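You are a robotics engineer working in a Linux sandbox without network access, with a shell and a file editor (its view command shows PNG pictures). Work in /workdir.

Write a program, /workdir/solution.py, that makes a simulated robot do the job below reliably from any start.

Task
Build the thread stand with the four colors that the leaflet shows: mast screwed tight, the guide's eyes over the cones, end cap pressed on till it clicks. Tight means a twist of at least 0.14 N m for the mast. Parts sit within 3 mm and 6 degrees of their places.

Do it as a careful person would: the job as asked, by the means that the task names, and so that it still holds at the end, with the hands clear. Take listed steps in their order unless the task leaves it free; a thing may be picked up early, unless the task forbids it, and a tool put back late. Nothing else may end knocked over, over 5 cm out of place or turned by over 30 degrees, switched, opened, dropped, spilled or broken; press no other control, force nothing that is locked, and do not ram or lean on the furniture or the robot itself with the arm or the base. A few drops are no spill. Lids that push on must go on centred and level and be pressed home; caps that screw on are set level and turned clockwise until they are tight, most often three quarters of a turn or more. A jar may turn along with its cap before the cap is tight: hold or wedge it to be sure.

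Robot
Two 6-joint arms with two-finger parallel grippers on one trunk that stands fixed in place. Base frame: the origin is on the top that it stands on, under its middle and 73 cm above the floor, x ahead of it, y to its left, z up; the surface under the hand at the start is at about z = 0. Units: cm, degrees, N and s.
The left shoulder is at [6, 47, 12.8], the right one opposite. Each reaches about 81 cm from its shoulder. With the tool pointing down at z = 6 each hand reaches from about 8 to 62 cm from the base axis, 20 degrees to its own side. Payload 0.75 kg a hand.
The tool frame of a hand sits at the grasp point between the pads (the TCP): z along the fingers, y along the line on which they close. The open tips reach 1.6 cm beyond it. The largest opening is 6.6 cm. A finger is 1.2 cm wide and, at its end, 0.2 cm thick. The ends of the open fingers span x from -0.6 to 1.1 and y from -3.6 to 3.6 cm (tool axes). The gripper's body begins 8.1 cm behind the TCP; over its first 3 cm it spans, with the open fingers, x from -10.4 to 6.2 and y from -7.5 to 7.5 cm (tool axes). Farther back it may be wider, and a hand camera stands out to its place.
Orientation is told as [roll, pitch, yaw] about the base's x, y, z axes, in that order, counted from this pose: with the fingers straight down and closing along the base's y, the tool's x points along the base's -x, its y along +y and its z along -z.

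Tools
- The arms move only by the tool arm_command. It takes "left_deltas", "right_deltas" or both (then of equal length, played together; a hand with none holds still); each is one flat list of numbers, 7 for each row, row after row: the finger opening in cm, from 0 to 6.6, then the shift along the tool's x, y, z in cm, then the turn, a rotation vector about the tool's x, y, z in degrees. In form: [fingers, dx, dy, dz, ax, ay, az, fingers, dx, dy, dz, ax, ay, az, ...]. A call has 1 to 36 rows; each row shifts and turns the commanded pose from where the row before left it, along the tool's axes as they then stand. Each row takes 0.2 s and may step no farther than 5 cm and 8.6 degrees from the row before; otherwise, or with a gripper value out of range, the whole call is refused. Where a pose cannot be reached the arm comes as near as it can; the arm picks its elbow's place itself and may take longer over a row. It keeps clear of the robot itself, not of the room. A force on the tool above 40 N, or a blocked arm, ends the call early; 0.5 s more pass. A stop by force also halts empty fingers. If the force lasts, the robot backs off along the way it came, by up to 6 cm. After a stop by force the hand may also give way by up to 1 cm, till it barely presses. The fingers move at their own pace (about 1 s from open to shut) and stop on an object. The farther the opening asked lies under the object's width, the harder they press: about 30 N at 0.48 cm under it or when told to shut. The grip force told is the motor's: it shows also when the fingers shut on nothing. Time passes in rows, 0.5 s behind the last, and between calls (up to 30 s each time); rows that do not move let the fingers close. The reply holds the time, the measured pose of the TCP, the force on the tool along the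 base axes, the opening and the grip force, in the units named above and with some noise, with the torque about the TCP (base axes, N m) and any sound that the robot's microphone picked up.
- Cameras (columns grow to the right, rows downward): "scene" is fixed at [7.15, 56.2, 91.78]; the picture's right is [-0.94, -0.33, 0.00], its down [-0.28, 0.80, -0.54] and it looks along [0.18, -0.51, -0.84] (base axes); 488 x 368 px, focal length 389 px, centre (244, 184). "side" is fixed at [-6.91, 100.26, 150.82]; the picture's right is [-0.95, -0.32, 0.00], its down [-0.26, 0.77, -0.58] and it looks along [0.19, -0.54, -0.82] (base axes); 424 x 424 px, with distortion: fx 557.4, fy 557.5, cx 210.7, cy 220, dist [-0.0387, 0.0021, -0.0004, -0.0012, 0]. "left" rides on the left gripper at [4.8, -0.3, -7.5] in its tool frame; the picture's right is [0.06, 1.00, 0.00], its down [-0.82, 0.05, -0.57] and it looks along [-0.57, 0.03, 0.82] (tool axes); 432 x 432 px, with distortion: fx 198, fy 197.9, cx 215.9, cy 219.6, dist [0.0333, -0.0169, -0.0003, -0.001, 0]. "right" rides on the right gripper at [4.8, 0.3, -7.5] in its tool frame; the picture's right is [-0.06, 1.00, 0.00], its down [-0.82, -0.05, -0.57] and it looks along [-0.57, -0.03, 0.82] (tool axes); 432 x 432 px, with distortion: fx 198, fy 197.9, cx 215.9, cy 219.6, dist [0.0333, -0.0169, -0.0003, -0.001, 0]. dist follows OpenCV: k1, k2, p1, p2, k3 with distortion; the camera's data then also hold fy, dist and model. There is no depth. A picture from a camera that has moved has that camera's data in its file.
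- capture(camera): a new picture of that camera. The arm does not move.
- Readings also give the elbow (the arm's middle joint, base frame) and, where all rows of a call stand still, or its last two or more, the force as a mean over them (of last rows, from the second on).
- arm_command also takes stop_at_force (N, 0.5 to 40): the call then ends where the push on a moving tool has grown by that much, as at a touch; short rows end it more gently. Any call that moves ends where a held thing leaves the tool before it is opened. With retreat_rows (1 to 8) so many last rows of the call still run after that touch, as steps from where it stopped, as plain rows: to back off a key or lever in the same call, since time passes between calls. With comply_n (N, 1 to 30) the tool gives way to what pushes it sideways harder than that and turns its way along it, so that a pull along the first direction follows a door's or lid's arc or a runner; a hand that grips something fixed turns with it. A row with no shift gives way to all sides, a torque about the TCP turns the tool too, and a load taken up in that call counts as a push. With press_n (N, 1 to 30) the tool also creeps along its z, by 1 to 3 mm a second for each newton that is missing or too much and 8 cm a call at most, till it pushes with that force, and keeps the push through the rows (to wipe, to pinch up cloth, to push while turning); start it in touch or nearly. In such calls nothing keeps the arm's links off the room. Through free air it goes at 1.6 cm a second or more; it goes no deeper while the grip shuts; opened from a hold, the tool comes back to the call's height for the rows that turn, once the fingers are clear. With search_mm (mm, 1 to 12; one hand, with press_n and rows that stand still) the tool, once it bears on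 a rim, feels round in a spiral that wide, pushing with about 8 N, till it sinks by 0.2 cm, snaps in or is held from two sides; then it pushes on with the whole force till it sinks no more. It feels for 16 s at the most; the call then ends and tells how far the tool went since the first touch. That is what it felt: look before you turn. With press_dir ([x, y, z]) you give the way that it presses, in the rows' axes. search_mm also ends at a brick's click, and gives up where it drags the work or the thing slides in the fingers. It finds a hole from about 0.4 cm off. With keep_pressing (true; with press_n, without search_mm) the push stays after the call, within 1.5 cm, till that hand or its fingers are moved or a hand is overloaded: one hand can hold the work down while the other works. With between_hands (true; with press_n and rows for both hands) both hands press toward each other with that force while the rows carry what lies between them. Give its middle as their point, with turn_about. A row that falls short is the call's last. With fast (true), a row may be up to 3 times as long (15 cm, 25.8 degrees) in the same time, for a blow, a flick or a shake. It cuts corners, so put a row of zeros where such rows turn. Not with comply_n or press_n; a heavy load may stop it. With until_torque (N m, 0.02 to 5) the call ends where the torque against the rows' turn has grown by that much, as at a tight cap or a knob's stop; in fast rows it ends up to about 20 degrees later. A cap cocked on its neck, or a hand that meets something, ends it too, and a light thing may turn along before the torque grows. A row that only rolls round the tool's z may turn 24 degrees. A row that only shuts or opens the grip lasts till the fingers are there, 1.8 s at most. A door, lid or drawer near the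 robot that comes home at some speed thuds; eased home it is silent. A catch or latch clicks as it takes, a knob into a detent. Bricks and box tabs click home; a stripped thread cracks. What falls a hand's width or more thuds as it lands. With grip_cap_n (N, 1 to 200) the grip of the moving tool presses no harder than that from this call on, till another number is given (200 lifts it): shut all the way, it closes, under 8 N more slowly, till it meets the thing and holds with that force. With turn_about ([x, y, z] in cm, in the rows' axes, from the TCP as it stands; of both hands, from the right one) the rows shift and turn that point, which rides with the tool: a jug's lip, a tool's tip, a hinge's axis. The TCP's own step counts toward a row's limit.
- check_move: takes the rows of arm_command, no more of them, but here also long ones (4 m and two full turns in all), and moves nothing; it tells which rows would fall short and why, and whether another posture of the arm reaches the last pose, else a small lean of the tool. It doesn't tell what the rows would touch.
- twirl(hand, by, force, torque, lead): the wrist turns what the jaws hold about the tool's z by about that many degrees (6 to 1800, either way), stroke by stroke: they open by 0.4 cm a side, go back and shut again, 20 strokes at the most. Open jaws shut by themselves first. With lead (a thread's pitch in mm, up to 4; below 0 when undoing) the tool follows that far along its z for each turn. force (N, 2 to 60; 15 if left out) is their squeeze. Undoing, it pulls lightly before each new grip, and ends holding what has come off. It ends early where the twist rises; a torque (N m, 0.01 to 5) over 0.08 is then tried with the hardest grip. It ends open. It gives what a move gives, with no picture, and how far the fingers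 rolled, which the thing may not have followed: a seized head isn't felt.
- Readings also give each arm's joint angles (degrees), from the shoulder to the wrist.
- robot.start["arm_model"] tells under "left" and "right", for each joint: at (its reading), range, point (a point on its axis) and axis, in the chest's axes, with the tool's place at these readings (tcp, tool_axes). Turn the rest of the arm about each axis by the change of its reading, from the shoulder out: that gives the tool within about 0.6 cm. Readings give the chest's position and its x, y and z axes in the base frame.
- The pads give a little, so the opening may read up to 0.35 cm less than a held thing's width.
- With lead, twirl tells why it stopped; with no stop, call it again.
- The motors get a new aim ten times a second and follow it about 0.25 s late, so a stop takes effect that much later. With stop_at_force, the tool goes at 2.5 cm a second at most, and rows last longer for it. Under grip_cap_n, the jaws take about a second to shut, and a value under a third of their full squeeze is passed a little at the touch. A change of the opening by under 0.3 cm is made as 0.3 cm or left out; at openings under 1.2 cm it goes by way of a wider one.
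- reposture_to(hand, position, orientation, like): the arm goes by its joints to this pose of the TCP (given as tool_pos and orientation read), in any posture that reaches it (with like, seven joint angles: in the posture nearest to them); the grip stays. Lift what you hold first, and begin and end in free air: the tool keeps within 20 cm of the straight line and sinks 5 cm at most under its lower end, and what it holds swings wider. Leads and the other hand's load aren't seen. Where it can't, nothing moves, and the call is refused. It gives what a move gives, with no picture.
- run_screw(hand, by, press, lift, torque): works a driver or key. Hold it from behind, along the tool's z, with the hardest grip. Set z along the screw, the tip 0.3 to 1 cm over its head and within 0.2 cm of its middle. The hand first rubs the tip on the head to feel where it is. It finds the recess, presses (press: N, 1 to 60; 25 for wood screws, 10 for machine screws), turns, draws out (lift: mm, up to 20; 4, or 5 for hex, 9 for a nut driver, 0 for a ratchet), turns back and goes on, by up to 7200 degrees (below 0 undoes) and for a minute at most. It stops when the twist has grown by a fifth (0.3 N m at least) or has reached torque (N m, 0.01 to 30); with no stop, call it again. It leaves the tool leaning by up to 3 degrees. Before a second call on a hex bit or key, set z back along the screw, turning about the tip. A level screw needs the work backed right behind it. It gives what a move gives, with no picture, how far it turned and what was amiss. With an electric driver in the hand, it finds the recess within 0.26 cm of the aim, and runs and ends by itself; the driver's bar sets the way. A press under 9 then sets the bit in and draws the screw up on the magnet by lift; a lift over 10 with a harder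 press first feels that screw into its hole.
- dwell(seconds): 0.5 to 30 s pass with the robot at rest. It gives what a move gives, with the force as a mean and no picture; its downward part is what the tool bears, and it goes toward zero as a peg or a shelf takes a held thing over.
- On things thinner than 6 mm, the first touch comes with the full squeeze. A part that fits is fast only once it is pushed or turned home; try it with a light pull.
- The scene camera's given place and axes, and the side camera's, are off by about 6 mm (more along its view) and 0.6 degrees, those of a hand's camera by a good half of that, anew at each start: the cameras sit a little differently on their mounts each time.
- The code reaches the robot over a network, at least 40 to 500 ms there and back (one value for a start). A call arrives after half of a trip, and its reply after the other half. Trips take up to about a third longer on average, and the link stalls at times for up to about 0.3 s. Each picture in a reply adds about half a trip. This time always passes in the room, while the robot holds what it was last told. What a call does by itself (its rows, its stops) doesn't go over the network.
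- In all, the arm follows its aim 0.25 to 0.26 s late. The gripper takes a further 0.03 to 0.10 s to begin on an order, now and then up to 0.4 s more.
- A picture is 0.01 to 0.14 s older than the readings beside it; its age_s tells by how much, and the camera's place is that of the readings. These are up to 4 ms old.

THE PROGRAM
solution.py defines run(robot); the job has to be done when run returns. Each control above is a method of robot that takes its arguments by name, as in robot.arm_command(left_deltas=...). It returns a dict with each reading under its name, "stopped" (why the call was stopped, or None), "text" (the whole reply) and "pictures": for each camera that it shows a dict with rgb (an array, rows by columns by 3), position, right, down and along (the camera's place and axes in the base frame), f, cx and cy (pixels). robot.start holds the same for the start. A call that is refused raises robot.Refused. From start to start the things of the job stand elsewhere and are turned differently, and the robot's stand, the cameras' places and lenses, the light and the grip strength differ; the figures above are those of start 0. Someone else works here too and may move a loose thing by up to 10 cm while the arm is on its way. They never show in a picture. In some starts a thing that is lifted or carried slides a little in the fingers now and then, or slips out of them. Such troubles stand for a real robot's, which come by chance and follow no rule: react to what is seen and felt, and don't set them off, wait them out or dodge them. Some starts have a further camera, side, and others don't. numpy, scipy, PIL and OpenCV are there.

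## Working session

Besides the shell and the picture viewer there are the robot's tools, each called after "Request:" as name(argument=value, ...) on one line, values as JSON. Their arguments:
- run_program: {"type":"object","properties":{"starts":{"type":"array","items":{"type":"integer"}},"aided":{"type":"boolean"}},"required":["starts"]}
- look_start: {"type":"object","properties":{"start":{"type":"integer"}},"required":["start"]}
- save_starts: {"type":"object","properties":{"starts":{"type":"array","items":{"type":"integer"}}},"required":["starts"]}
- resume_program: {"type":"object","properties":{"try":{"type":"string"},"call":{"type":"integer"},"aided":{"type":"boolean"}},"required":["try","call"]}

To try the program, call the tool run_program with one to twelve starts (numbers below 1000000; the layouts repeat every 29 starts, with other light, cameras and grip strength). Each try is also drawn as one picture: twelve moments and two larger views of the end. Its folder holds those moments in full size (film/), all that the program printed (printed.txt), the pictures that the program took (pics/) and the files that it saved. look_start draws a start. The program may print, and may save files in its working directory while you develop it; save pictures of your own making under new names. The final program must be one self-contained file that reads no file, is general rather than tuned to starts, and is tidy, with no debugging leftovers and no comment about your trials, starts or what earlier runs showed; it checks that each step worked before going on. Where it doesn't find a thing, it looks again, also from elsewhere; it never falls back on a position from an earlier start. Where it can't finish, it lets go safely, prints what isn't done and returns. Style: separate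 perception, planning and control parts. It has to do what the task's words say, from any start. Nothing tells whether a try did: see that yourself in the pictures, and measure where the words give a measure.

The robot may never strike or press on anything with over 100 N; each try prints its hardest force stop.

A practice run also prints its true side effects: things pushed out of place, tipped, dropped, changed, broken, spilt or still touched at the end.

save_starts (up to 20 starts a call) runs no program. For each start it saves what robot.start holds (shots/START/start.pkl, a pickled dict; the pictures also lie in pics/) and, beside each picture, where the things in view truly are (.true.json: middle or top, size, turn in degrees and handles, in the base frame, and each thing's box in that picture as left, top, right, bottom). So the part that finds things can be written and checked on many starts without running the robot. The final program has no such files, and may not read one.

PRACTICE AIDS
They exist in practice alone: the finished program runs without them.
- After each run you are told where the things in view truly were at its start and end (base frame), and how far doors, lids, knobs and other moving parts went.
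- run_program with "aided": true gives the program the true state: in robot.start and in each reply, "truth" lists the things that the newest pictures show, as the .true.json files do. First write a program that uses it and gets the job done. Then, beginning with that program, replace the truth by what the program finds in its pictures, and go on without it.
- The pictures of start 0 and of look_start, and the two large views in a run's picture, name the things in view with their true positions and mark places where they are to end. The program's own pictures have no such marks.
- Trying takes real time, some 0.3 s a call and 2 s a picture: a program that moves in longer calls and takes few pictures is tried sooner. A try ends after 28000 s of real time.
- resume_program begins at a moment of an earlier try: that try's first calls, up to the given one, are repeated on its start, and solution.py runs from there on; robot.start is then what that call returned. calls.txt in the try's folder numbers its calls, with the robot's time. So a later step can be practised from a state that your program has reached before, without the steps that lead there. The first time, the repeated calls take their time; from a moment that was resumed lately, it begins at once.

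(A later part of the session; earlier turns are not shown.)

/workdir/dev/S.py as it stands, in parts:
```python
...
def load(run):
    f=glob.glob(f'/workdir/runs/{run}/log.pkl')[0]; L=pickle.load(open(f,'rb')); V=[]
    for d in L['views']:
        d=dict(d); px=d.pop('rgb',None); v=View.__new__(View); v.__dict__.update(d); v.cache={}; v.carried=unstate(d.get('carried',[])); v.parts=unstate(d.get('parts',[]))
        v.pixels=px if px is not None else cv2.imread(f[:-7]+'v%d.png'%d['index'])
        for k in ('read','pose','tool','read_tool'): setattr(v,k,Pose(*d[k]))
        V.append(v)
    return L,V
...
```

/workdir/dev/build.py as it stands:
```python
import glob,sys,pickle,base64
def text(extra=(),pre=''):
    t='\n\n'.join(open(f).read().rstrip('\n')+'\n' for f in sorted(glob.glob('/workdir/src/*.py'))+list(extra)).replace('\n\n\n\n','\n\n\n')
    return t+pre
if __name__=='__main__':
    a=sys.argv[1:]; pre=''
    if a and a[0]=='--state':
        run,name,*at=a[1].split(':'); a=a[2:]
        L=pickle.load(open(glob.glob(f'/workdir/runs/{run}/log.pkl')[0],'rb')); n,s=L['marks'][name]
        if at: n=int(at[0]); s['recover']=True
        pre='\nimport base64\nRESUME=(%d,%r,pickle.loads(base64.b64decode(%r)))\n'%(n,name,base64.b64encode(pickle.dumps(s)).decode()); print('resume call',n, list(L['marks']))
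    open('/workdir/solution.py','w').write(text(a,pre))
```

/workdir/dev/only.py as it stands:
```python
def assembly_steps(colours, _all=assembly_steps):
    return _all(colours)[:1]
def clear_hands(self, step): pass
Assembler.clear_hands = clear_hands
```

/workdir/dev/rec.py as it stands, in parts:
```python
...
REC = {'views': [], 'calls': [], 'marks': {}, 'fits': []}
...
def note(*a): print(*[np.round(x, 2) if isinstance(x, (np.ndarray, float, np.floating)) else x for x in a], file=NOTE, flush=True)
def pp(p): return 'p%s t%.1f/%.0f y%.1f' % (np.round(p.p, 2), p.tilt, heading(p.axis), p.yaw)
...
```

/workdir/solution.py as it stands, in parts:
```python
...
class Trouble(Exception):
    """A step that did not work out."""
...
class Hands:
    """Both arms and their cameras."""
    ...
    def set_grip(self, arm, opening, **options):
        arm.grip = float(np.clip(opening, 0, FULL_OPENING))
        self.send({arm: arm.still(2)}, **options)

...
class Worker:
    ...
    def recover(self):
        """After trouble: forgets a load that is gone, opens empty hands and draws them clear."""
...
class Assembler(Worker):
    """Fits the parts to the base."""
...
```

```bash
cd /workdir && grep -v "^   [a-z]\|^ travelled\|^ settled\|^TEXT stopped" runs/051_start162/note.txt | awk '/^SURVEY/{s=1;print} /^STOCK/{s=0} !s' | cut -c1-170; python3 dev/build.py --state 050_start159:step6:235 dev/rec.py dev/only.py
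```

```text
  #202 286.6s {'seconds': 0.5} 
  #203 288.2s {'grip_cap_n': 200} l n1 [23.75, 36.75, 33.32] [0.0, 1.0, -23.3] F[-0.3, -0.7, 0.3] T[0.0, -0.03, -0.01] g5.19/0 r n1 [33.02, -30.02, 24.13] [1.8, 4.2, 49.9
SURVEY 0
STOCK 15 board [36.15  2.38  0.36] 
STEP 6 black cone MB 236
PICK black cone right lean 68 p[ 25.37 -52.73   2.89] t96.0/-16 y163.9 q [-16.  15. 117.  -0.  76.  -0.]
  #231 329.2s  l n10 [23.96, 36.55, 33.31] [0.0, 0.9, -24.0] F[4.8, -1.6, 3.7] T[-0.18, -0.13, -0.03] g6.55/0 
  #232 333.4s  r n17 [33.19, -54.86, 8.23] [1.4, 31.3, -17.6] F[0.7, 0.6, 2.1] T[0.08, 0.11, 0.03] g6.59/0 
 refit black cone v16 1 p[ 25.3  -52.73   2.89] t96.0/-16 y163.7 moved [-0.07 -0.   -0.  ] 0.82/113 
  #234 335.2s  r n5 [30.63, -54.06, 3.49] [1.4, 31.7, -18.7] F[1.6, -0.2, 3.1] T[0.02, 0.17, 0.0] g6.59/0 
  #235 336.0s  r n1 [30.44, -54.04, 3.04] [1.4, 31.9, -18.7] F[0.5, 0.7, 2.4] T[0.12, 0.14, -0.03] g6.59/0 
  #236 337.6s  r n2 [30.39, -54.1, 2.96] [1.2, 31.9, -18.7] F[0.3, -0.8, 3.5] T[-0.01, -0.07, 0.0] g4.60/33 
  #237 339.4s  r n6 [30.43, -54.15, 7.07] [1.1, 31.5, -18.7] F[1.6, 0.1, -5.9] T[-0.02, -0.18, -0.03] g4.60/33 
 load v17 slid [-0.5   0.03  0.09] turned [0.64 0.54 0.18] 0.93/155   g4.60
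PUTDOWN right p[ 36.01 -29.38   7.11] t119.8/150 y-30.6
  #239 346.9s  r n30 [35.51, -29.74, 12.05] [2.1, -64.6, 147.9] F[0.6, 0.4, 2.3] T[0.11, 0.17, 0.09] g4.60/33 
 load v18 slid [ 0.16 -0.05 -0.06] turned [-0.61 -0.01 -0.16] 0.89/149   g4.60
  #241 348.5s  r n4 [35.6, -29.81, 9.0] [2.2, -64.3, 147.6] F[1.2, -0.1, 1.3] T[0.11, 0.2, 0.05] g4.60/32 
  #242 349.9s  r n4 [35.76, -29.85, 8.27] [1.4, -64.1, 147.8] F[3.8, 0.0, 6.1] T[-0.02, 0.19, 0.16] g4.60/33 
  #243 350.9s  r n2 [35.79, -29.86, 8.24] [1.2, -64.1, 147.8] F[-0.6, -0.2, -0.5] T[0.06, 0.22, 0.11] g4.60/32 
  #244 352.1s  r n2 [35.79, -29.85, 8.24] [1.2, -64.0, 147.9] F[1.0, 0.7, -0.7] T[0.0, 0.1, 0.05] g6.08/0 
  #245 353.9s  r n6 [40.16, -32.61, 11.23] [0.8, -63.5, 148.4] F[-8.8, -0.5, -0.5] T[0.03, -0.16, -0.14] g6.08/0 
 refit black cone v19 1 p[ 36.49 -29.58   0.88] t0.0/72 y149.7 moved [-0.14  0.16 -0.02] 0.97/128 
PICK black cone right lean 0 p[ 36.49 -29.58   0.88] t0.0/72 y149.7 q [ 30.   5. 113.  -0.  62.   2.]
  #247 360.4s  r n25 [35.22, -30.27, 14.32] [2.2, 4.1, 25.2] F[0.8, 0.3, 2.8] T[-0.03, 0.18, -0.02] g6.47/0 
 refit black cone v20 1 p[ 36.62 -29.74   0.87] t0.0/-151 y149.7 moved [ 0.13 -0.16 -0.02] 0.94/117 
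  #249 362.3s  r n5 [35.46, -30.41, 8.57] [1.3, 3.6, 25.0] F[0.7, 0.7, 3.3] T[-0.09, 0.17, 0.01] g6.47/0 
  #250 363.1s  r n1 [35.46, -30.44, 8.01] [1.2, 4.0, 25.0] F[-0.8, -1.0, 1.3] T[0.01, 0.04, -0.03] g6.47/0 
  #251 364.4s  r n2 [35.46, -30.45, 7.98] [1.2, 4.1, 25.0] F[-1.1, -0.7, 4.3] T[-0.05, -0.01, -0.03] g4.33/33 
  #252 366.3s  r n6 [35.43, -30.48, 12.13] [1.4, 3.7, 25.3] F[1.7, 1.6, -5.2] T[0.18, -0.14, -0.03] g4.21/29 
 load v21 slid [ 0.18 -0.01  0.22] turned [ 0.44 -0.73  1.68] 0.85/121 WIDE  g4.21
INSERT right q [70. 38. 57. -4. 85. -3.]
  #254 371.8s  r n16 [24.4, 1.5, 18.64] [-1.5, 4.1, 72.0] F[-5.0, -13.1, -5.5] T[0.2, 0.0, 0.02] g4.21/29 
 load v22 slid [-0.04  0.02  0.02] turned [-0.02  0.11  0.56] 0.87/113   g4.21
 refit base v22 1 p[21.61  0.88  0.45] t4.1/178 y55.7 moved [-0.02 -0.01  0.01] 0.99/117 
  #256 373.5s  r n4 [24.5, 1.24, 16.28] [-1.7, 3.3, 71.4] F[-2.0, -4.3, -2.1] T[0.12, 0.05, 0.03] g4.21/29 
  #257 374.3s  r n1 [24.44, 1.25, 16.28] [-1.5, 3.3, 71.5] F[0.1, -1.9, -0.4] T[-0.12, -0.01, 0.01] g4.21/29 
  #258 375.1s  r n1 [24.46, 1.33, 16.26] [-1.5, 3.1, 71.5] F[0.4, 0.7, 1.3] T[-0.19, 0.04, 0.01] g4.21/29 
  #259 375.9s  r n1 [24.46, 1.33, 16.01] [-1.5, 3.3, 71.5] F[0.0, 0.2, 0.8] T[-0.1, 0.09, -0.03] g4.21/29 
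  #260 376.7s  r n1 [24.43, 1.26, 15.76] [-1.5, 3.6, 71.5] F[0.9, 1.5, 2.7] T[-0.18, 0.05, 0.0] g4.21/29 
  #261 377.5s  r n1 [24.48, 1.33, 15.65] [-1.5, 3.5, 71.5] F[-0.7, -0.6, 2.1] T[-0.17, 0.07, -0.02] g4.21/29 
  #262 378.5s  r n1 [24.54, 1.29, 15.15] [-1.8, 4.1, 71.4] F[-3.8, -9.8, -3.6] T[0.2, -0.01, 0.0] g4.21/29 
FEEL True off [-0.02  0.03] h [ 0.53  0.54  0.52  0.27  0.01 -0.1  -0.61] side [0.09 0.03 0.08 0.05 0.09 0.04 0.09] Fz -3.6
 load v23 slid [ 0.03 -0.01  0.  ] turned [-0.04 -0.05 -0.77] 0.87/112   g4.21
  #264 380.9s  r n8 [24.93, 1.31, 10.13] [-1.6, 3.1, 71.5] F[0.4, 0.5, 8.8] T[0.1, 0.09, -0.02] g4.21/29 
 load v24 slid [ 0.02 -0.03 -0.01] turned [0.42 0.3  0.33] 0.83/81   g4.21
LOWER True [-0.13  0.03  0.13] F [0.4 0.5 8.8]
  #266 382.1s  r n2 [24.93, 1.34, 10.22] [-1.5, 3.1, 71.5] F[-1.9, -2.9, -3.2] T[0.08, 0.02, 0.03] g4.21/29 
  #267 383.3s  r n2 [24.93, 1.34, 10.25] [-1.5, 3.1, 71.5] F[0.9, 2.6, -0.7] T[-0.09, 0.05, 0.0] g5.73/0 
  #268 385.1s  r n6 [24.66, 1.5, 16.14] [-1.5, 2.8, 72.1] F[-1.7, -8.7, -2.9] T[0.23, -0.03, 0.02] g5.73/0 
 refit black cone v25 1 p[25.76  2.61  2.72] t4.1/179 y-166.0 moved [ 0.09  0.07 -0.07] 0.97/91 
 refit base v25 1 p[21.58  0.86  0.45] t4.1/179 y56.0 moved [-0.02 -0.02 -0.  ] 0.98/184 
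SEATED black cone p[ 0.11 -0.06 -0.08] t0.1/-176 y138.0
CALLS 269 MB 238 cpu 9.71
resume call 235 ['step0', 'insert0', 'step1', 'insert1', 'step2', 'insert2', 'step3', 'insert3', 'step4', 'insert4', 'step5', 'insert5', 'step6', 'insert6']
```

Request:
resume_program(try="050_start159", call=235)

```text
start 159: the program ran to its end; ended at 503 s after 85 calls; force stops 0; side effects: none; picture: runs/052_start159/film.png
truly, at the start (base frame, cm): cone stand base middle [24.9, 0.8, 4.8], turned 100.0 degrees; cone holder middle [26.0, 24.0, 3.0], turned -90.0 degrees; cone holder middle [45.4, 35.1, 3.0], turned -23.0 degrees; cone holder middle [34.8, 24.0, 3.0], turned -90.0 degrees; cone holder middle [43.1, 46.2, 3.0], turned -159.0 degrees; blue thread cone middle [35.4, -31.2, 6.1], turned 56.0 degrees; white thread cone middle [44.8, -25.1, 6.1], turned 111.0 degrees; black thread cone middle [32.9, -51.3, 2.2], turned -7.0 degrees; beige thread cone middle [35.0, -19.5, 6.1], turned -90.0 degrees; thread guide middle [39.5, -0.3, 1.6], turned 92.0 degrees; mast middle [27.0, 41.8, 13.8], turned -90.0 degrees; end cap middle [36.5, 44.4, 1.9], turned 77.0 degrees; green work board middle [34.5, 2.0, 0.5], turned -90.0 degrees; red thread cone middle [26.0, -28.5, 6.1], turned -90.0 degrees; leaflet middle [61.5, 10.6, 13.3], turned -87.0 degrees; peg block middle [27.0, 41.8, 2.5], turned -90.0 degrees
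truly, at the end (base frame, cm): cone stand base middle [24.9, 0.8, 4.8], turned 100.0 degrees; cone holder middle [26.7, 4.9, 4.6], turned -106.0 degrees; cone holder middle [25.4, 12.3, 4.6], turned -94.0 degrees; cone holder middle [29.4, -9.7, 4.6], turned -109.0 degrees; cone holder middle [28.1, -2.4, 4.6], turned 137.0 degrees; blue thread cone middle [29.4, -9.7, 8.1], turned 76.0 degrees; white thread cone middle [28.2, -2.3, 8.1], turned 155.0 degrees; black thread cone middle [26.8, 4.7, 8.1], turned -32.0 degrees; beige thread cone middle [35.0, -19.5, 6.1], turned -90.0 degrees; thread guide middle [39.5, -0.3, 1.6], turned 92.0 degrees; mast middle [27.0, 41.8, 13.8], turned -90.0 degrees; end cap middle [36.5, 44.4, 1.9], turned 77.0 degrees; green work board middle [34.5, 2.0, 0.5], turned -90.0 degrees; red thread cone middle [26.0, -28.5, 6.1], turned -90.0 degrees; leaflet middle [61.5, 10.6, 13.3], turned -87.0 degrees; peg block middle [27.0, 41.8, 2.5], turned -90.0 degrees
The leaflet shows: blue, white, black, beige
The thread stand is built.
```

```bash
cd /workdir && grep "PICK\|PUTDOWN\|TROUBLE\|SEATED\|load \|refit" runs/052_start159/note.txt | cut -c1-150; cat > dev/drop.py <<'EOF'
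DROPS = {}
_init = Assembler.__init__
def _init2(self, robot):
    _init(self, robot)
    rng = np.random.default_rng(int(abs(sum(robot.start['left_tool_pos'] + robot.start['right_tool_pos'])) * 1000))
    for k in (rng.integers(0, 4), rng.integers(0, 4), rng.integers(4, 8), rng.integers(4, 8), rng.choice([9, 9, 10, 10, 10])):
        DROPS[int(k)] = rng.uniform(0.1, 0.8)
    note('DROPS', DROPS)
Assembler.__init__ = _init2
_follow = Hands.follow
def _follow2(self, paths, speed=3.5, free=True, **o):
    arm = next(iter(paths))
    if arm.load and speed in (3.6, 2.2) and REC.get('step') in DROPS and len(paths[arm]) > 6:
        path = paths[arm]; n = max(2, int(DROPS.pop(REC['step']) * len(path)))
        _follow(self, {arm: path[:n]}, speed)
        note('DROP', arm.load.shape.name, pp(arm.pose @ arm.load.pose))
        self.set_grip(arm, arm.opening + 1.5); self.set_grip(arm, 0)
        raise Trouble('dropped on purpose')
    return _follow(self, paths, speed, free, **o)
Hands.follow = _follow2
_persist0 = Assembler.persist
def _persist2(self, step, troubles):
    try: _persist0(self, step, troubles)
    except Trouble:
        if step.index >= 8: raise
        print('SKIPPED', step.index); self.recover()
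Assembler.persist = _persist2
EOF
python3 dev/build.py dev/rec.py dev/drop.py && python3 -m py_compile solution.py
```

```text
 refit base v7 7 p[25.13  0.74  0.9 ] t0.6/-146 y100.3 moved [0.03 0.13 0.01] 0.95/559 
 refit peg block v8 7 p[27.27 41.64  0.84] t0.0/-15 y179.9 moved [ 0.01 -0.   -0.02] 0.82/289 
 refit mast v8 6 p[27.28 41.61  2.48] t0.1/139 y179.9 moved [ 0.02 -0.02 -0.03] 0.90/667 
 refit red cone v9 7 p[ 26.21 -28.65   0.93] t0.0/-144 y0.0 moved [ 0.02 -0.    0.01] 0.96/504 
 refit beige cone v5 7 p[ 35.23 -19.62   0.94] t0.0/-6 y0.0 moved [ 0.01 -0.    0.02] 0.95/387 
 refit black cone v15 5 p[ 33.76 -46.05   2.86] t96.1/-97 y83.0 moved [0. 0. 0.] 0.00/0 0.00/0 FAILED
 refit thread guide v7 6 p[36.99 -0.47  0.96] t0.0/-135 y92.2 moved [0.01 0.01 0.02] 0.72/479 0.70/471 
 refit end cap v14 7 p[36.78 44.25  0.91] t0.0/-116 y0.0 moved [ 0.02 -0.    0.  ] 0.98/128 
PICK black cone left lean 110 p[11.9  -9.23  2.84] t96.1/165 y-14.4 q [85. 49. 52. 13. 83. 69.]
 refit black cone v16 1 p[11.93 -9.26  2.82] t96.1/165 y-14.5 moved [ 0.03 -0.02 -0.02] 0.89/104 
 load v17 slid [0.05 0.   0.11] turned [-0.12 -0.68 -0.39] 0.90/82   g4.21
PUTDOWN left p[38.12 18.21  3.31] t164.8/39 y39.6
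 load v18 slid [-0.02 -0.1  -0.01] turned [-0.44  0.13 -0.14] 0.96/89   g4.21
 refit black cone v19 1 p[33.43 14.36  3.63] t95.8/40 y-136.6 moved [-0.07 -0.03 -0.03] 0.99/117 
PICK black cone left lean 52 p[33.43 14.36  3.63] t95.8/40 y-136.6 q [  24.   35.   88.   39.   82. -131.]
 refit black cone v20 1 p[33.44 14.38  3.63] t95.9/40 y-136.6 moved [ 0.    0.01 -0.  ] 0.79/99 0.79/99 
 load v21 slid [ 0.22  0.1  -0.01] turned [-0.92  2.92 -1.83] 0.48/74 WIDE  g4.25
PUTDOWN left p[13.62 10.68  6.67] t140.2/92 y88.5
 load v22 slid [-0.01 -0.16 -0.23] turned [ 0.16 -1.99  1.83] 0.75/113 WIDE  g4.25
 refit black cone v23 1 p[13.31  9.3  -0.03] t0.0/-94 y88.7 moved [-0.02 -0.15 -0.03] 0.86/113 
PICK black cone left lean 0 p[13.31  9.3  -0.03] t0.0/-94 y88.7 q [ 79.  11. 106.  -0.  62.   0.]
 refit black cone v24 1 p[13.3   9.3  -0.04] t0.0/142 y88.7 moved [-0.    0.01 -0.01] 0.90/105 
 load v25 slid [ 0.07  0.   -0.16] turned [-0.08 -1.27 -0.46] 0.84/111   g4.36
 load v26 slid [-0.02  0.04  0.03] turned [ 1.12 -0.31  0.09] 0.88/98   g4.30
 refit base v26 1 p[25.17  0.65  0.9 ] t0.6/-146 y100.5 moved [ 0.04 -0.1  -0.  ] 0.99/122 
 load v27 slid [ 0.03 -0.05 -0.01] turned [-0.01  0.05  0.04] 0.92/97   g4.30
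 load v28 slid [ 0.01  0.04 -0.  ] turned [-0.12 -0.4  -0.22] 0.98/96   g4.30
 refit black cone v29 1 p[27.04  4.56  2.85] t0.5/142 y96.7 moved [ 0.07 -0.23 -0.14] 0.84/78 
 refit base v29 1 p[25.15  0.67  0.9 ] t0.6/-146 y100.5 moved [-0.02  0.02  0.  ] 0.99/131 
SEATED black cone p[-0.26 -0.04 -0.14] t0.7/-18 y-3.8
```

Request:
run_program(starts=[1,4,5,9,11,12,18,21,23,25])

```text
start 1: the program ran to its end; ended at 1154 s after 757 calls; force stops 0; side effects: none; picture: runs/053_start1/film.png
truly, at the start (base frame, cm): cone stand base middle [24.8, 3.9, 4.8], turned 70.0 degrees; cone holder middle [26.0, 24.0, 3.0], turned -90.0 degrees; cone holder middle [42.5, 42.6, 3.0], turned 160.0 degrees; cone holder middle [34.8, 24.0, 3.0], turned -90.0 degrees; cone holder middle [40.5, 33.9, 3.0], turned 105.0 degrees; blue thread cone middle [35.4, -34.8, 6.1], turned -42.0 degrees; white thread cone middle [44.3, -29.5, 6.1], turned 8.0 degrees; black thread cone middle [26.0, -37.5, 6.1], turned -90.0 degrees; beige thread cone middle [35.0, -19.5, 6.1], turned -90.0 degrees; thread guide middle [43.5, -10.1, 1.6], turned -90.0 degrees; mast middle [27.0, 41.8, 13.8], turned -90.0 degrees; end cap middle [47.0, 26.6, 1.9], turned 23.0 degrees; green work board middle [34.5, 2.0, 0.5], turned -90.0 degrees; red thread cone middle [26.0, -28.5, 6.1], turned -90.0 degrees; leaflet middle [60.8, 16.5, 13.3], turned -87.0 degrees; peg block middle [27.0, 41.8, 2.5], turned -90.0 degrees
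truly, at the end (base frame, cm): cone stand base middle [24.8, 4.0, 4.8], turned 70.0 degrees; cone holder middle [23.2, -7.4, 4.6], turned -117.0 degrees; cone holder middle [28.4, 6.7, 4.6], turned -9.0 degrees; cone holder middle [31.0, 13.6, 4.6], turned 7.0 degrees; cone holder middle [25.9, -0.4, 4.6], turned 49.0 degrees; blue thread cone middle [23.2, -7.3, 8.1], turned 5.0 degrees; white thread cone middle [25.9, -0.4, 8.1], turned 44.0 degrees; black thread cone middle [28.5, 6.7, 8.1], turned -61.0 degrees; beige thread cone middle [31.1, 13.5, 8.1], turned -45.0 degrees; thread guide middle [23.9, 4.3, 24.3], turned 71.0 degrees; mast middle [21.3, 5.2, 15.0], turned -142.0 degrees; end cap middle [29.6, 14.5, 24.9], turned 134.0 degrees; red thread cone middle [26.0, -28.5, 6.1], turned -90.0 degrees; peg block middle [27.0, 41.8, 2.5], turned -90.0 degrees
The leaflet shows: blue, white, black, beige
cone holder: dropped on purpose
cone holder: the cone holder is no longer where it was
cone holder: dropped on purpose
beige cone: dropped on purpose
end cap: dropped on purpose
end cap: the end cap is not where it was
end cap: the end cap is not where it was
end cap: the end cap is not where it was
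end cap: the end cap is not where it was
end cap: the end cap is not where it was
Stopped: gave up on the end cap. Not done: end cap.

start 4: the program ran to its end; ended at 1218 s after 703 calls; force stops 0; side effects: none; picture: runs/053_start4/film.png
truly, at the start (base frame, cm): cone stand base middle [25.8, 1.4, 4.8], turned -76.0 degrees; cone holder middle [26.0, 24.0, 3.0], turned -90.0 degrees; cone holder middle [26.0, 32.8, 3.0], turned -90.0 degrees; cone holder middle [34.8, 24.0, 3.0], turned -90.0 degrees; cone holder middle [37.6, 43.9, 3.0], turned 85.0 degrees; blue thread cone middle [39.9, -35.3, 6.1], turned 146.0 degrees; white thread cone middle [26.0, -19.5, 6.1], turned -90.0 degrees; black thread cone middle [30.9, -39.8, 6.1], turned 17.0 degrees; beige thread cone middle [35.0, -19.5, 6.1], turned -90.0 degrees; thread guide middle [43.2, 2.0, 1.6], turned -90.0 degrees; mast middle [27.0, 41.8, 13.8], turned -90.0 degrees; end cap middle [42.9, 28.4, 1.9], turned -132.0 degrees; red thread cone middle [26.0, -28.5, 6.1], turned -90.0 degrees; green work board middle [34.5, 2.0, 0.5], turned -90.0 degrees; peg block middle [27.0, 41.8, 2.5], turned -90.0 degrees; leaflet middle [63.5, 5.0, 13.3], turned -90.0 degrees
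truly, at the end (base frame, cm): cone stand base middle [25.8, 1.5, 4.8], turned -76.0 degrees; cone holder middle [22.4, 4.5, 4.6], turned -104.0 degrees; cone holder middle [26.1, -10.0, 4.6], turned -37.0 degrees; cone holder middle [20.6, 11.7, 4.6], turned -118.0 degrees; cone holder middle [24.3, -2.8, 4.6], turned 159.0 degrees; blue thread cone middle [32.7, -25.7, 3.1], turned 57.0 degrees; white thread cone middle [22.3, 4.3, 8.1], turned -69.0 degrees; black thread cone middle [24.3, -2.7, 8.1], turned 70.0 degrees; beige thread cone middle [26.2, -9.8, 8.1], turned -71.0 degrees; thread guide middle [26.6, 1.7, 24.4], turned -76.0 degrees; mast middle [29.4, 2.4, 15.0], turned -119.0 degrees; end cap middle [29.4, 2.4, 26.1], turned -174.0 degrees; red thread cone middle [26.0, -28.5, 6.1], turned -90.0 degrees; peg block middle [27.0, 41.8, 2.5], turned -90.0 degrees
The leaflet shows: blue, white, black, beige
cone holder: dropped on purpose
blue cone: dropped on purpose
blue cone: there is no blue cone that can be brought to its seat
blue cone: there is no blue cone that can be brought to its seat
blue cone: there is no blue cone that can be brought to its seat
blue cone: there is no blue cone that can be brought to its seat
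blue cone: there is no blue cone that can be brought to its seat
SKIPPED 4
beige cone: the beige cone is no longer where it was
thread guide: dropped on purpose
The thread stand is built.

start 5: the program ran to its end; ended at 1184 s after 819 calls; force stops 0; side effects: none; picture: runs/053_start5/film.png
truly, at the start (base frame, cm): cone stand base middle [27.3, 2.3, 4.8], turned 92.0 degrees; cone holder middle [36.2, 44.4, 3.0], turned 6.0 degrees; cone holder middle [26.0, 32.8, 3.0], turned -90.0 degrees; cone holder middle [34.8, 24.0, 3.0], turned -90.0 degrees; cone holder middle [44.2, 26.0, 3.0], turned -127.0 degrees; blue thread cone middle [43.2, -24.9, 6.1], turned 41.0 degrees; white thread cone middle [26.0, -19.5, 6.1], turned -90.0 degrees; black thread cone middle [37.8, -38.8, 6.1], turned 123.0 degrees; beige thread cone middle [35.0, -19.5, 6.1], turned -90.0 degrees; thread guide middle [43.2, 2.0, 1.6], turned -90.0 degrees; mast middle [27.0, 41.8, 13.8], turned -90.0 degrees; end cap middle [43.9, 39.5, 1.9], turned -49.0 degrees; red thread cone middle [26.0, -28.5, 6.1], turned -90.0 degrees; green work board middle [34.5, 2.0, 0.5], turned -90.0 degrees; peg block middle [27.0, 41.8, 2.5], turned -90.0 degrees; leaflet middle [62.6, 5.2, 13.3], turned -89.0 degrees
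truly, at the end (base frame, cm): cone stand base middle [27.3, 2.3, 4.8], turned 92.0 degrees; cone holder middle [29.5, 13.6, 4.6], turned 45.0 degrees; cone holder middle [29.7, 6.1, 4.6], turned 169.0 degrees; cone holder middle [30.1, -8.9, 4.6], turned -109.0 degrees; cone holder middle [29.9, -1.3, 4.6], turned -167.0 degrees; blue thread cone middle [32.3, -27.8, 3.1], turned -28.0 degrees; white thread cone middle [30.0, -1.2, 8.1], turned -78.0 degrees; black thread cone middle [29.7, 6.1, 8.1], turned -108.0 degrees; beige thread cone middle [29.6, 13.6, 8.1], turned -13.0 degrees; thread guide middle [26.4, 2.2, 24.4], turned 90.0 degrees; mast middle [23.6, 2.2, 15.0], turned -154.0 degrees; end cap middle [23.6, 2.2, 26.1], turned -27.0 degrees; red thread cone middle [26.0, -28.5, 6.1], turned -90.0 degrees; peg block middle [27.0, 41.8, 2.5], turned -90.0 degrees
The leaflet shows: blue, white, black, beige
cone holder: dropped on purpose
blue cone: dropped on purpose
blue cone: there is no blue cone that can be brought to its seat
blue cone: there is no blue cone that can be brought to its seat
blue cone: there is no blue cone that can be brought to its seat
blue cone: there is no blue cone that can be brought to its seat
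blue cone: there is no blue cone that can be brought to its seat
SKIPPED 4
black cone: dropped on purpose
black cone: the black cone is no longer where it was
end cap: dropped on purpose
The thread stand is built.

start 9: the program ran to its end; ended at 1309 s after 843 calls; force stops 0; side effects: none; picture: runs/053_start9/film.png
truly, at the start (base frame, cm): cone stand base middle [29.8, 7.0, 4.8], turned -90.0 degrees; cone holder middle [26.0, 29.0, 3.0], turned -90.0 degrees; cone holder middle [26.0, 37.8, 3.0], turned -90.0 degrees; cone holder middle [35.3, 27.0, 3.0], turned 11.0 degrees; cone holder middle [43.0, 51.4, 3.0], turned -91.0 degrees; blue thread cone middle [33.3, -25.0, 6.1], turned -2.0 degrees; white thread cone middle [47.4, -17.2, 6.1], turned 55.0 degrees; black thread cone middle [44.3, -25.6, 6.1], turned -172.0 degrees; beige thread cone middle [35.0, -14.5, 6.1], turned -90.0 degrees; thread guide middle [43.2, 7.0, 1.6], turned -90.0 degrees; mast middle [27.0, 46.8, 13.8], turned -90.0 degrees; end cap middle [40.0, 43.1, 1.9], turned -10.0 degrees; green work board middle [34.5, 7.0, 0.5], turned -90.0 degrees; leaflet middle [59.9, 22.9, 13.3], turned -88.0 degrees; red thread cone middle [26.0, -23.5, 6.1], turned -90.0 degrees; peg block middle [27.0, 46.8, 2.5], turned -90.0 degrees
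truly, at the end (base frame, cm): cone stand base middle [29.8, 7.1, 4.8], turned -90.0 degrees; cone holder middle [27.3, 18.3, 4.6], turned -90.0 degrees; cone holder middle [27.3, -4.1, 4.6], turned 40.0 degrees; cone holder middle [27.4, 10.8, 4.6], turned -27.0 degrees; cone holder middle [27.3, 3.4, 4.6], turned -158.0 degrees; blue thread cone middle [31.2, -22.2, 3.1], turned 12.0 degrees; white thread cone middle [8.0, 10.0, 2.2], turned 175.0 degrees; black thread cone middle [27.4, 3.5, 8.1], turned -124.0 degrees; beige thread cone middle [27.3, -4.1, 8.1], turned -83.0 degrees; thread guide middle [30.6, 7.0, 24.4], turned -90.0 degrees; mast middle [33.5, 7.1, 15.0], turned -149.0 degrees; end cap middle [33.5, 7.1, 26.1], turned -64.0 degrees; red thread cone middle [26.0, -23.5, 6.1], turned -91.0 degrees; peg block middle [27.0, 46.8, 2.5], turned -90.0 degrees
The leaflet shows: blue, white, black, beige
cone holder: dropped on purpose
blue cone: dropped on purpose
blue cone: there is no blue cone that can be brought to its seat
blue cone: there is no blue cone that can be brought to its seat
blue cone: there is no blue cone that can be brought to its seat
blue cone: there is no blue cone that can be brought to its seat
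blue cone: there is no blue cone that can be brought to its seat
SKIPPED 4
white cone: dropped on purpose
white cone: there is no white cone that can be brought to its seat
white cone: there is no white cone that can be brought to its seat
white cone: there is no white cone that can be brought to its seat
white cone: there is no white cone that can be brought to its seat
white cone: there is no white cone that can be brought to its seat
SKIPPED 5
end cap: dropped on purpose
The thread stand is built.

start 11: the program ran to its end; ended at 1318 s after 763 calls; force stops 0; side effects: none; picture: runs/053_start11/film.png
truly, at the start (base frame, cm): cone stand base middle [26.0, 1.6, 4.8], turned 72.0 degrees; cone holder middle [44.1, 36.6, 3.0], turned 103.0 degrees; cone holder middle [26.0, 32.8, 3.0], turned -90.0 degrees; cone holder middle [34.8, 24.0, 3.0], turned -90.0 degrees; cone holder middle [40.4, 46.6, 3.0], turned 80.0 degrees; blue thread cone middle [33.1, -32.3, 6.1], turned 99.0 degrees; white thread cone middle [43.6, -29.1, 6.1], turned -146.0 degrees; black thread cone middle [32.2, -41.6, 6.1], turned 92.0 degrees; beige thread cone middle [35.0, -19.5, 6.1], turned -90.0 degrees; thread guide middle [43.4, 4.7, 1.6], turned -93.0 degrees; mast middle [27.0, 41.8, 13.8], turned -90.0 degrees; end cap middle [41.5, 27.9, 1.9], turned 123.0 degrees; green work board middle [34.5, 2.0, 0.5], turned -90.0 degrees; red thread cone middle [26.0, -28.5, 6.1], turned -90.0 degrees; leaflet middle [62.7, 14.0, 13.3], turned -90.0 degrees; peg block middle [27.0, 41.8, 2.5], turned -90.0 degrees
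truly, at the end (base frame, cm): cone stand base middle [26.0, 1.6, 4.8], turned 72.0 degrees; cone holder middle [27.2, -2.7, 4.6], turned 33.0 degrees; cone holder middle [31.8, 11.5, 4.6], turned 170.0 degrees; cone holder middle [24.8, -9.8, 4.6], turned -43.0 degrees; cone holder middle [29.5, 4.5, 4.6], turned -50.0 degrees; blue thread cone middle [24.8, -9.7, 8.1], turned 163.0 degrees; white thread cone middle [27.3, -2.8, 8.1], turned -108.0 degrees; black thread cone middle [29.5, 4.7, 8.1], turned 126.0 degrees; beige thread cone middle [31.9, 11.4, 8.1], turned -34.0 degrees; thread guide middle [25.1, 1.9, 24.3], turned 72.0 degrees; mast middle [22.4, 2.8, 15.0], turned -144.0 degrees; end cap middle [25.4, 17.9, 2.0], turned -49.0 degrees; red thread cone middle [26.0, -28.5, 6.1], turned -90.0 degrees; peg block middle [27.0, 41.8, 2.5], turned -90.0 degrees
The leaflet shows: blue, white, black, beige
cone holder: the cone holder is no longer where it was
cone holder: dropped on purpose
cone holder: dropped on purpose
blue cone: dropped on purpose
end cap: dropped on purpose
end cap: there is no free way for the right hand
end cap: there is no free way for the right hand
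end cap: there is no free way for the right hand
end cap: there is no free way for the right hand
end cap: there is no free way for the right hand
Stopped: gave up on the end cap. Not done: end cap.

start 12: the program ran to its end; ended at 1321 s after 732 calls; force stops 0; side effects: none; picture: runs/053_start12/film.png
truly, at the start (base frame, cm): cone stand base middle [29.8, 2.0, 4.8], turned -90.0 degrees; cone holder middle [26.0, 24.0, 3.0], turned -90.0 degrees; cone holder middle [42.1, 43.2, 3.0], turned 26.0 degrees; cone holder middle [35.5, 22.0, 3.0], turned -144.0 degrees; cone holder middle [46.2, 25.2, 3.0], turned -173.0 degrees; blue thread cone middle [38.5, -28.1, 6.1], turned -62.0 degrees; white thread cone middle [26.0, -19.5, 6.1], turned -90.0 degrees; black thread cone middle [38.6, -38.5, 6.1], turned -50.0 degrees; beige thread cone middle [34.3, -18.1, 6.1], turned 76.0 degrees; thread guide middle [43.2, 2.0, 1.6], turned -90.0 degrees; mast middle [27.0, 41.8, 13.8], turned -90.0 degrees; end cap middle [47.3, 32.9, 1.9], turned -36.0 degrees; red thread cone middle [26.0, -28.5, 6.1], turned -90.0 degrees; green work board middle [34.5, 2.0, 0.5], turned -90.0 degrees; peg block middle [27.0, 41.8, 2.5], turned -90.0 degrees; leaflet middle [62.1, 6.5, 13.3], turned -93.0 degrees
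truly, at the end (base frame, cm): cone stand base middle [29.8, 2.0, 4.8], turned -90.0 degrees; cone holder middle [27.3, 13.2, 4.6], turned -118.0 degrees; cone holder middle [27.3, -9.3, 4.6], turned 35.0 degrees; cone holder middle [27.3, -1.7, 4.6], turned 149.0 degrees; cone holder middle [27.2, 5.7, 4.6], turned 168.0 degrees; blue thread cone middle [27.5, 13.3, 8.1], turned -122.0 degrees; white thread cone middle [27.3, 5.8, 8.1], turned 20.0 degrees; black thread cone middle [27.2, -1.6, 8.1], turned -41.0 degrees; beige thread cone middle [27.2, -9.2, 8.1], turned 78.0 degrees; thread guide middle [30.6, 2.0, 24.4], turned -90.0 degrees; mast middle [33.5, 2.0, 15.0], turned -124.0 degrees; end cap middle [33.5, 2.0, 26.1], turned -102.0 degrees; red thread cone middle [26.0, -28.5, 6.1], turned -90.0 degrees; peg block middle [27.0, 41.8, 2.5], turned -90.0 degrees
The leaflet shows: blue, white, black, beige
cone holder: dropped on purpose
blue cone: dropped on purpose
black cone: dropped on purpose
end cap: dropped on purpose
The thread stand is built.

start 18: the program ran to its end; ended at 993 s after 645 calls; force stops 0; side effects: none; picture: runs/053_start18/film.png
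truly, at the start (base frame, cm): cone stand base middle [29.8, 2.0, 4.8], turned -90.0 degrees; cone holder middle [26.0, 24.0, 3.0], turned -90.0 degrees; cone holder middle [43.3, 31.8, 3.0], turned 160.0 degrees; cone holder middle [34.8, 24.0, 3.0], turned -90.0 degrees; cone holder middle [34.8, 32.8, 3.0], turned -90.0 degrees; blue thread cone middle [45.2, -26.3, 6.1], turned -108.0 degrees; white thread cone middle [26.0, -19.5, 6.1], turned -90.0 degrees; black thread cone middle [37.3, -39.6, 6.1], turned -73.0 degrees; beige thread cone middle [35.0, -19.5, 6.1], turned -90.0 degrees; thread guide middle [43.2, 2.0, 1.6], turned -90.0 degrees; mast middle [27.0, 41.8, 13.8], turned -90.0 degrees; end cap middle [42.3, 39.1, 1.9], turned 100.0 degrees; red thread cone middle [26.0, -28.5, 6.1], turned -90.0 degrees; green work board middle [34.5, 2.0, 0.5], turned -90.0 degrees; peg block middle [27.0, 41.8, 2.5], turned -90.0 degrees; leaflet middle [62.6, 15.3, 13.3], turned -89.0 degrees
truly, at the end (base frame, cm): cone stand base middle [29.8, 2.0, 4.8], turned -90.0 degrees; cone holder middle [27.3, -1.7, 4.6], turned -109.0 degrees; cone holder middle [27.4, 5.8, 4.6], turned 121.0 degrees; cone holder middle [27.3, 13.2, 4.6], turned -100.0 degrees; cone holder middle [37.5, 7.5, 3.0], turned -109.0 degrees; blue thread cone middle [27.3, 13.3, 8.1], turned -96.0 degrees; white thread cone middle [27.3, 5.7, 8.1], turned -76.0 degrees; black thread cone middle [27.3, -1.7, 8.1], turned -38.0 degrees; beige thread cone middle [27.2, -9.0, 7.7], turned -70.0 degrees; thread guide middle [30.7, 1.9, 24.4], turned -89.0 degrees; mast middle [33.5, 2.0, 15.0], turned -133.0 degrees; end cap middle [33.5, 2.0, 26.1], turned 30.0 degrees; red thread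 cone middle [26.0, -28.5, 6.1], turned -90.0 degrees; peg block middle [27.0, 41.8, 2.5], turned -90.0 degrees
The leaflet shows: blue, white, black, beige
cone holder: dropped on purpose
cone holder: there is no cone holder that can be brought to its seat
cone holder: there is no cone holder that can be brought to its seat
cone holder: there is no cone holder that can be brought to its seat
cone holder: there is no cone holder that can be brought to its seat
cone holder: there is no cone holder that can be brought to its seat
SKIPPED 3
blue cone: dropped on purpose
thread guide: dropped on purpose
The thread stand is built.

start 21: the program ran to its end; ended at 1169 s after 833 calls; force stops 0; side effects: none; picture: runs/053_start21/film.png
truly, at the start (base frame, cm): cone stand base middle [29.8, -3.0, 4.8], turned -90.0 degrees; cone holder middle [26.0, 19.0, 3.0], turned -90.0 degrees; cone holder middle [39.1, 27.7, 3.0], turned -1.0 degrees; cone holder middle [34.6, 16.8, 3.0], turned -1.0 degrees; cone holder middle [45.0, 37.2, 3.0], turned 126.0 degrees; blue thread cone middle [43.5, -28.2, 6.1], turned 54.0 degrees; white thread cone middle [26.0, -24.5, 6.1], turned -90.0 degrees; black thread cone middle [39.4, -37.4, 6.1], turned 13.0 degrees; beige thread cone middle [35.0, -24.5, 6.1], turned -90.0 degrees; thread guide middle [43.9, -4.5, 1.6], turned 96.0 degrees; mast middle [27.0, 36.8, 13.8], turned -90.0 degrees; end cap middle [32.9, 40.5, 1.9], turned -107.0 degrees; green work board middle [34.5, -3.0, 0.5], turned -90.0 degrees; red thread cone middle [26.0, -33.5, 6.1], turned -90.0 degrees; leaflet middle [60.9, 10.8, 13.3], turned -90.0 degrees; peg block middle [27.0, 36.8, 2.5], turned -90.0 degrees
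truly, at the end (base frame, cm): cone stand base middle [29.8, -3.0, 4.8], turned -90.0 degrees; cone holder middle [27.3, -14.2, 4.6], turned -177.0 degrees; cone holder middle [27.3, 0.8, 4.6], turned -38.0 degrees; cone holder middle [27.3, 8.2, 4.6], turned -16.0 degrees; cone holder middle [27.3, -6.7, 4.6], turned 89.0 degrees; blue thread cone middle [27.4, 8.3, 8.1], turned 133.0 degrees; white thread cone middle [27.3, 0.9, 8.1], turned -66.0 degrees; black thread cone middle [27.2, -6.6, 8.1], turned 55.0 degrees; beige thread cone middle [27.3, -14.1, 8.1], turned -83.0 degrees; thread guide middle [30.7, -2.9, 24.4], turned -91.0 degrees; mast middle [33.5, -3.0, 15.0], turned -122.0 degrees; end cap middle [33.5, -3.0, 26.1], turned -139.0 degrees; red thread cone middle [26.0, -33.5, 6.1], turned -90.0 degrees; peg block middle [27.0, 36.8, 2.5], turned -90.0 degrees
The leaflet shows: blue, white, black, beige
cone holder: dropped on purpose
blue cone: dropped on purpose
beige cone: the beige cone is not where it was
beige cone: dropped on purpose
end cap: dropped on purpose
The thread stand is built.

start 23: the program ran to its end; ended at 1118 s after 719 calls; force stops 0; side effects: none; picture: runs/053_start23/film.png
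truly, at the start (base frame, cm): cone stand base middle [23.2, 13.8, 4.8], turned 92.0 degrees; cone holder middle [46.6, 40.0, 3.0], turned -82.0 degrees; cone holder middle [26.7, 42.3, 3.0], turned -90.0 degrees; cone holder middle [34.2, 7.7, 3.0], turned 111.0 degrees; cone holder middle [43.1, 50.6, 3.0], turned 76.0 degrees; blue thread cone middle [36.4, -27.6, 6.1], turned 59.0 degrees; white thread cone middle [26.2, -10.0, 6.1], turned -90.0 degrees; black thread cone middle [42.4, -13.9, 6.1], turned -176.0 degrees; beige thread cone middle [35.2, -10.0, 6.1], turned -90.0 degrees; thread guide middle [43.6, 11.4, 1.6], turned -90.0 degrees; mast middle [27.7, 51.3, 13.8], turned -90.0 degrees; end cap middle [36.5, 56.4, 1.9], turned 156.0 degrees; red thread cone middle [26.2, -19.0, 6.1], turned -90.0 degrees; green work board middle [34.9, 11.5, 0.5], turned -90.0 degrees; leaflet middle [62.2, 15.8, 13.3], turned -93.0 degrees; peg block middle [27.7, 51.3, 2.5], turned -90.0 degrees
truly, at the end (base frame, cm): cone stand base middle [23.2, 13.8, 4.8], turned 92.0 degrees; cone holder middle [25.9, 10.1, 4.6], turned -169.0 degrees; cone holder middle [25.7, 17.6, 4.6], turned 173.0 degrees; cone holder middle [45.3, 16.1, 2.9], turned -25.0 degrees; cone holder middle [26.2, 2.6, 4.6], turned 29.0 degrees; blue thread cone middle [26.2, 2.8, 8.1], turned 27.0 degrees; white thread cone middle [25.8, 10.0, 8.1], turned 162.0 degrees; black thread cone middle [25.6, 17.6, 8.1], turned -75.0 degrees; beige thread cone middle [25.2, 25.1, 7.7], turned -87.0 degrees; thread guide middle [34.7, 22.9, 2.4], turned 20.0 degrees; mast middle [19.5, 13.7, 15.0], turned -169.0 degrees; end cap middle [36.5, 56.4, 1.9], turned 156.0 degrees; red thread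 cone middle [26.2, -18.9, 6.1], turned -90.0 degrees; peg block middle [27.7, 51.3, 2.5], turned -90.0 degrees; green work board middle [34.9, 11.5, 0.5], turned -90.0 degrees
The leaflet shows: blue, white, black, beige
cone holder: dropped on purpose
cone holder: there is no cone holder that can be brought to its seat
cone holder: there is no cone holder that can be brought to its seat
cone holder: there is no cone holder that can be brought to its seat
cone holder: there is no cone holder that can be brought to its seat
cone holder: there is no cone holder that can be brought to its seat
cone holder: there is no cone holder that can be brought to its seat
SKIPPED 3
white cone: dropped on purpose
thread guide: dropped on purpose
thread guide: there is no thread guide that can be brought to its seat
thread guide: there is no thread guide that can be brought to its seat
thread guide: there is no thread guide that can be brought to its seat
thread guide: there is no thread guide that can be brought to its seat
thread guide: there is no thread guide that can be brought to its seat
Stopped: gave up on the thread guide. Not done: thread guide, end cap.

start 25: the program ran to its end; ended at 1310 s after 812 calls; force stops 0; side effects: none; picture: runs/053_start25/film.png
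truly, at the start (base frame, cm): cone stand base middle [29.8, -3.0, 4.8], turned -90.0 degrees; cone holder middle [26.0, 19.0, 3.0], turned -90.0 degrees; cone holder middle [26.0, 27.8, 3.0], turned -90.0 degrees; cone holder middle [34.8, 19.0, 3.0], turned -90.0 degrees; cone holder middle [46.1, 32.1, 3.0], turned -156.0 degrees; blue thread cone middle [45.1, -26.0, 6.1], turned 19.0 degrees; white thread cone middle [26.0, -24.5, 6.1], turned -90.0 degrees; black thread cone middle [34.6, -44.2, 6.1], turned 62.0 degrees; beige thread cone middle [35.0, -24.5, 6.1], turned -90.0 degrees; thread guide middle [43.2, -3.0, 1.6], turned -90.0 degrees; mast middle [27.0, 36.8, 13.8], turned -90.0 degrees; end cap middle [44.9, 38.3, 1.9], turned 91.0 degrees; green work board middle [34.5, -3.0, 0.5], turned -90.0 degrees; red thread cone middle [26.0, -33.5, 6.1], turned -90.0 degrees; leaflet middle [62.4, 11.6, 13.3], turned -89.0 degrees; peg block middle [27.0, 36.8, 2.5], turned -90.0 degrees
truly, at the end (base frame, cm): cone stand base middle [29.9, -3.0, 4.8], turned -90.0 degrees; cone holder middle [27.4, 8.3, 4.6], turned -96.0 degrees; cone holder middle [27.3, -14.2, 4.6], turned -179.0 degrees; cone holder middle [27.4, 0.7, 4.6], turned -73.0 degrees; cone holder middle [27.4, -6.7, 4.6], turned -178.0 degrees; blue thread cone middle [27.4, 8.5, 8.1], turned -28.0 degrees; white thread cone middle [27.3, 0.7, 8.1], turned -97.0 degrees; black thread cone middle [27.4, -6.6, 8.1], turned 103.0 degrees; beige thread cone middle [27.3, -14.1, 8.1], turned -66.0 degrees; thread guide middle [30.7, -3.1, 24.3], turned -89.0 degrees; mast middle [33.5, -3.0, 15.0], turned -127.0 degrees; end cap middle [51.2, 24.9, 1.0], turned 149.0 degrees; red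 thread cone middle [26.0, -33.5, 6.1], turned -90.0 degrees; peg block middle [27.0, 36.8, 2.5], turned -90.0 degrees
The leaflet shows: blue, white, black, beige
cone holder: dropped on purpose
cone holder: dropped on purpose
blue cone: dropped on purpose
beige cone: stopped in row 5 (right hand): the held thing left the tool; the commanded pose is now the measured one
end cap: dropped on purpose
end cap: there is no end cap that can be brought to its seat
end cap: there is no end cap that can be brought to its seat
end cap: there is no end cap that can be brought to its seat
end cap: there is no end cap that can be brought to its seat
end cap: there is no end cap that can be brought to its seat
Stopped: gave up on the end cap. Not done: end cap.
```

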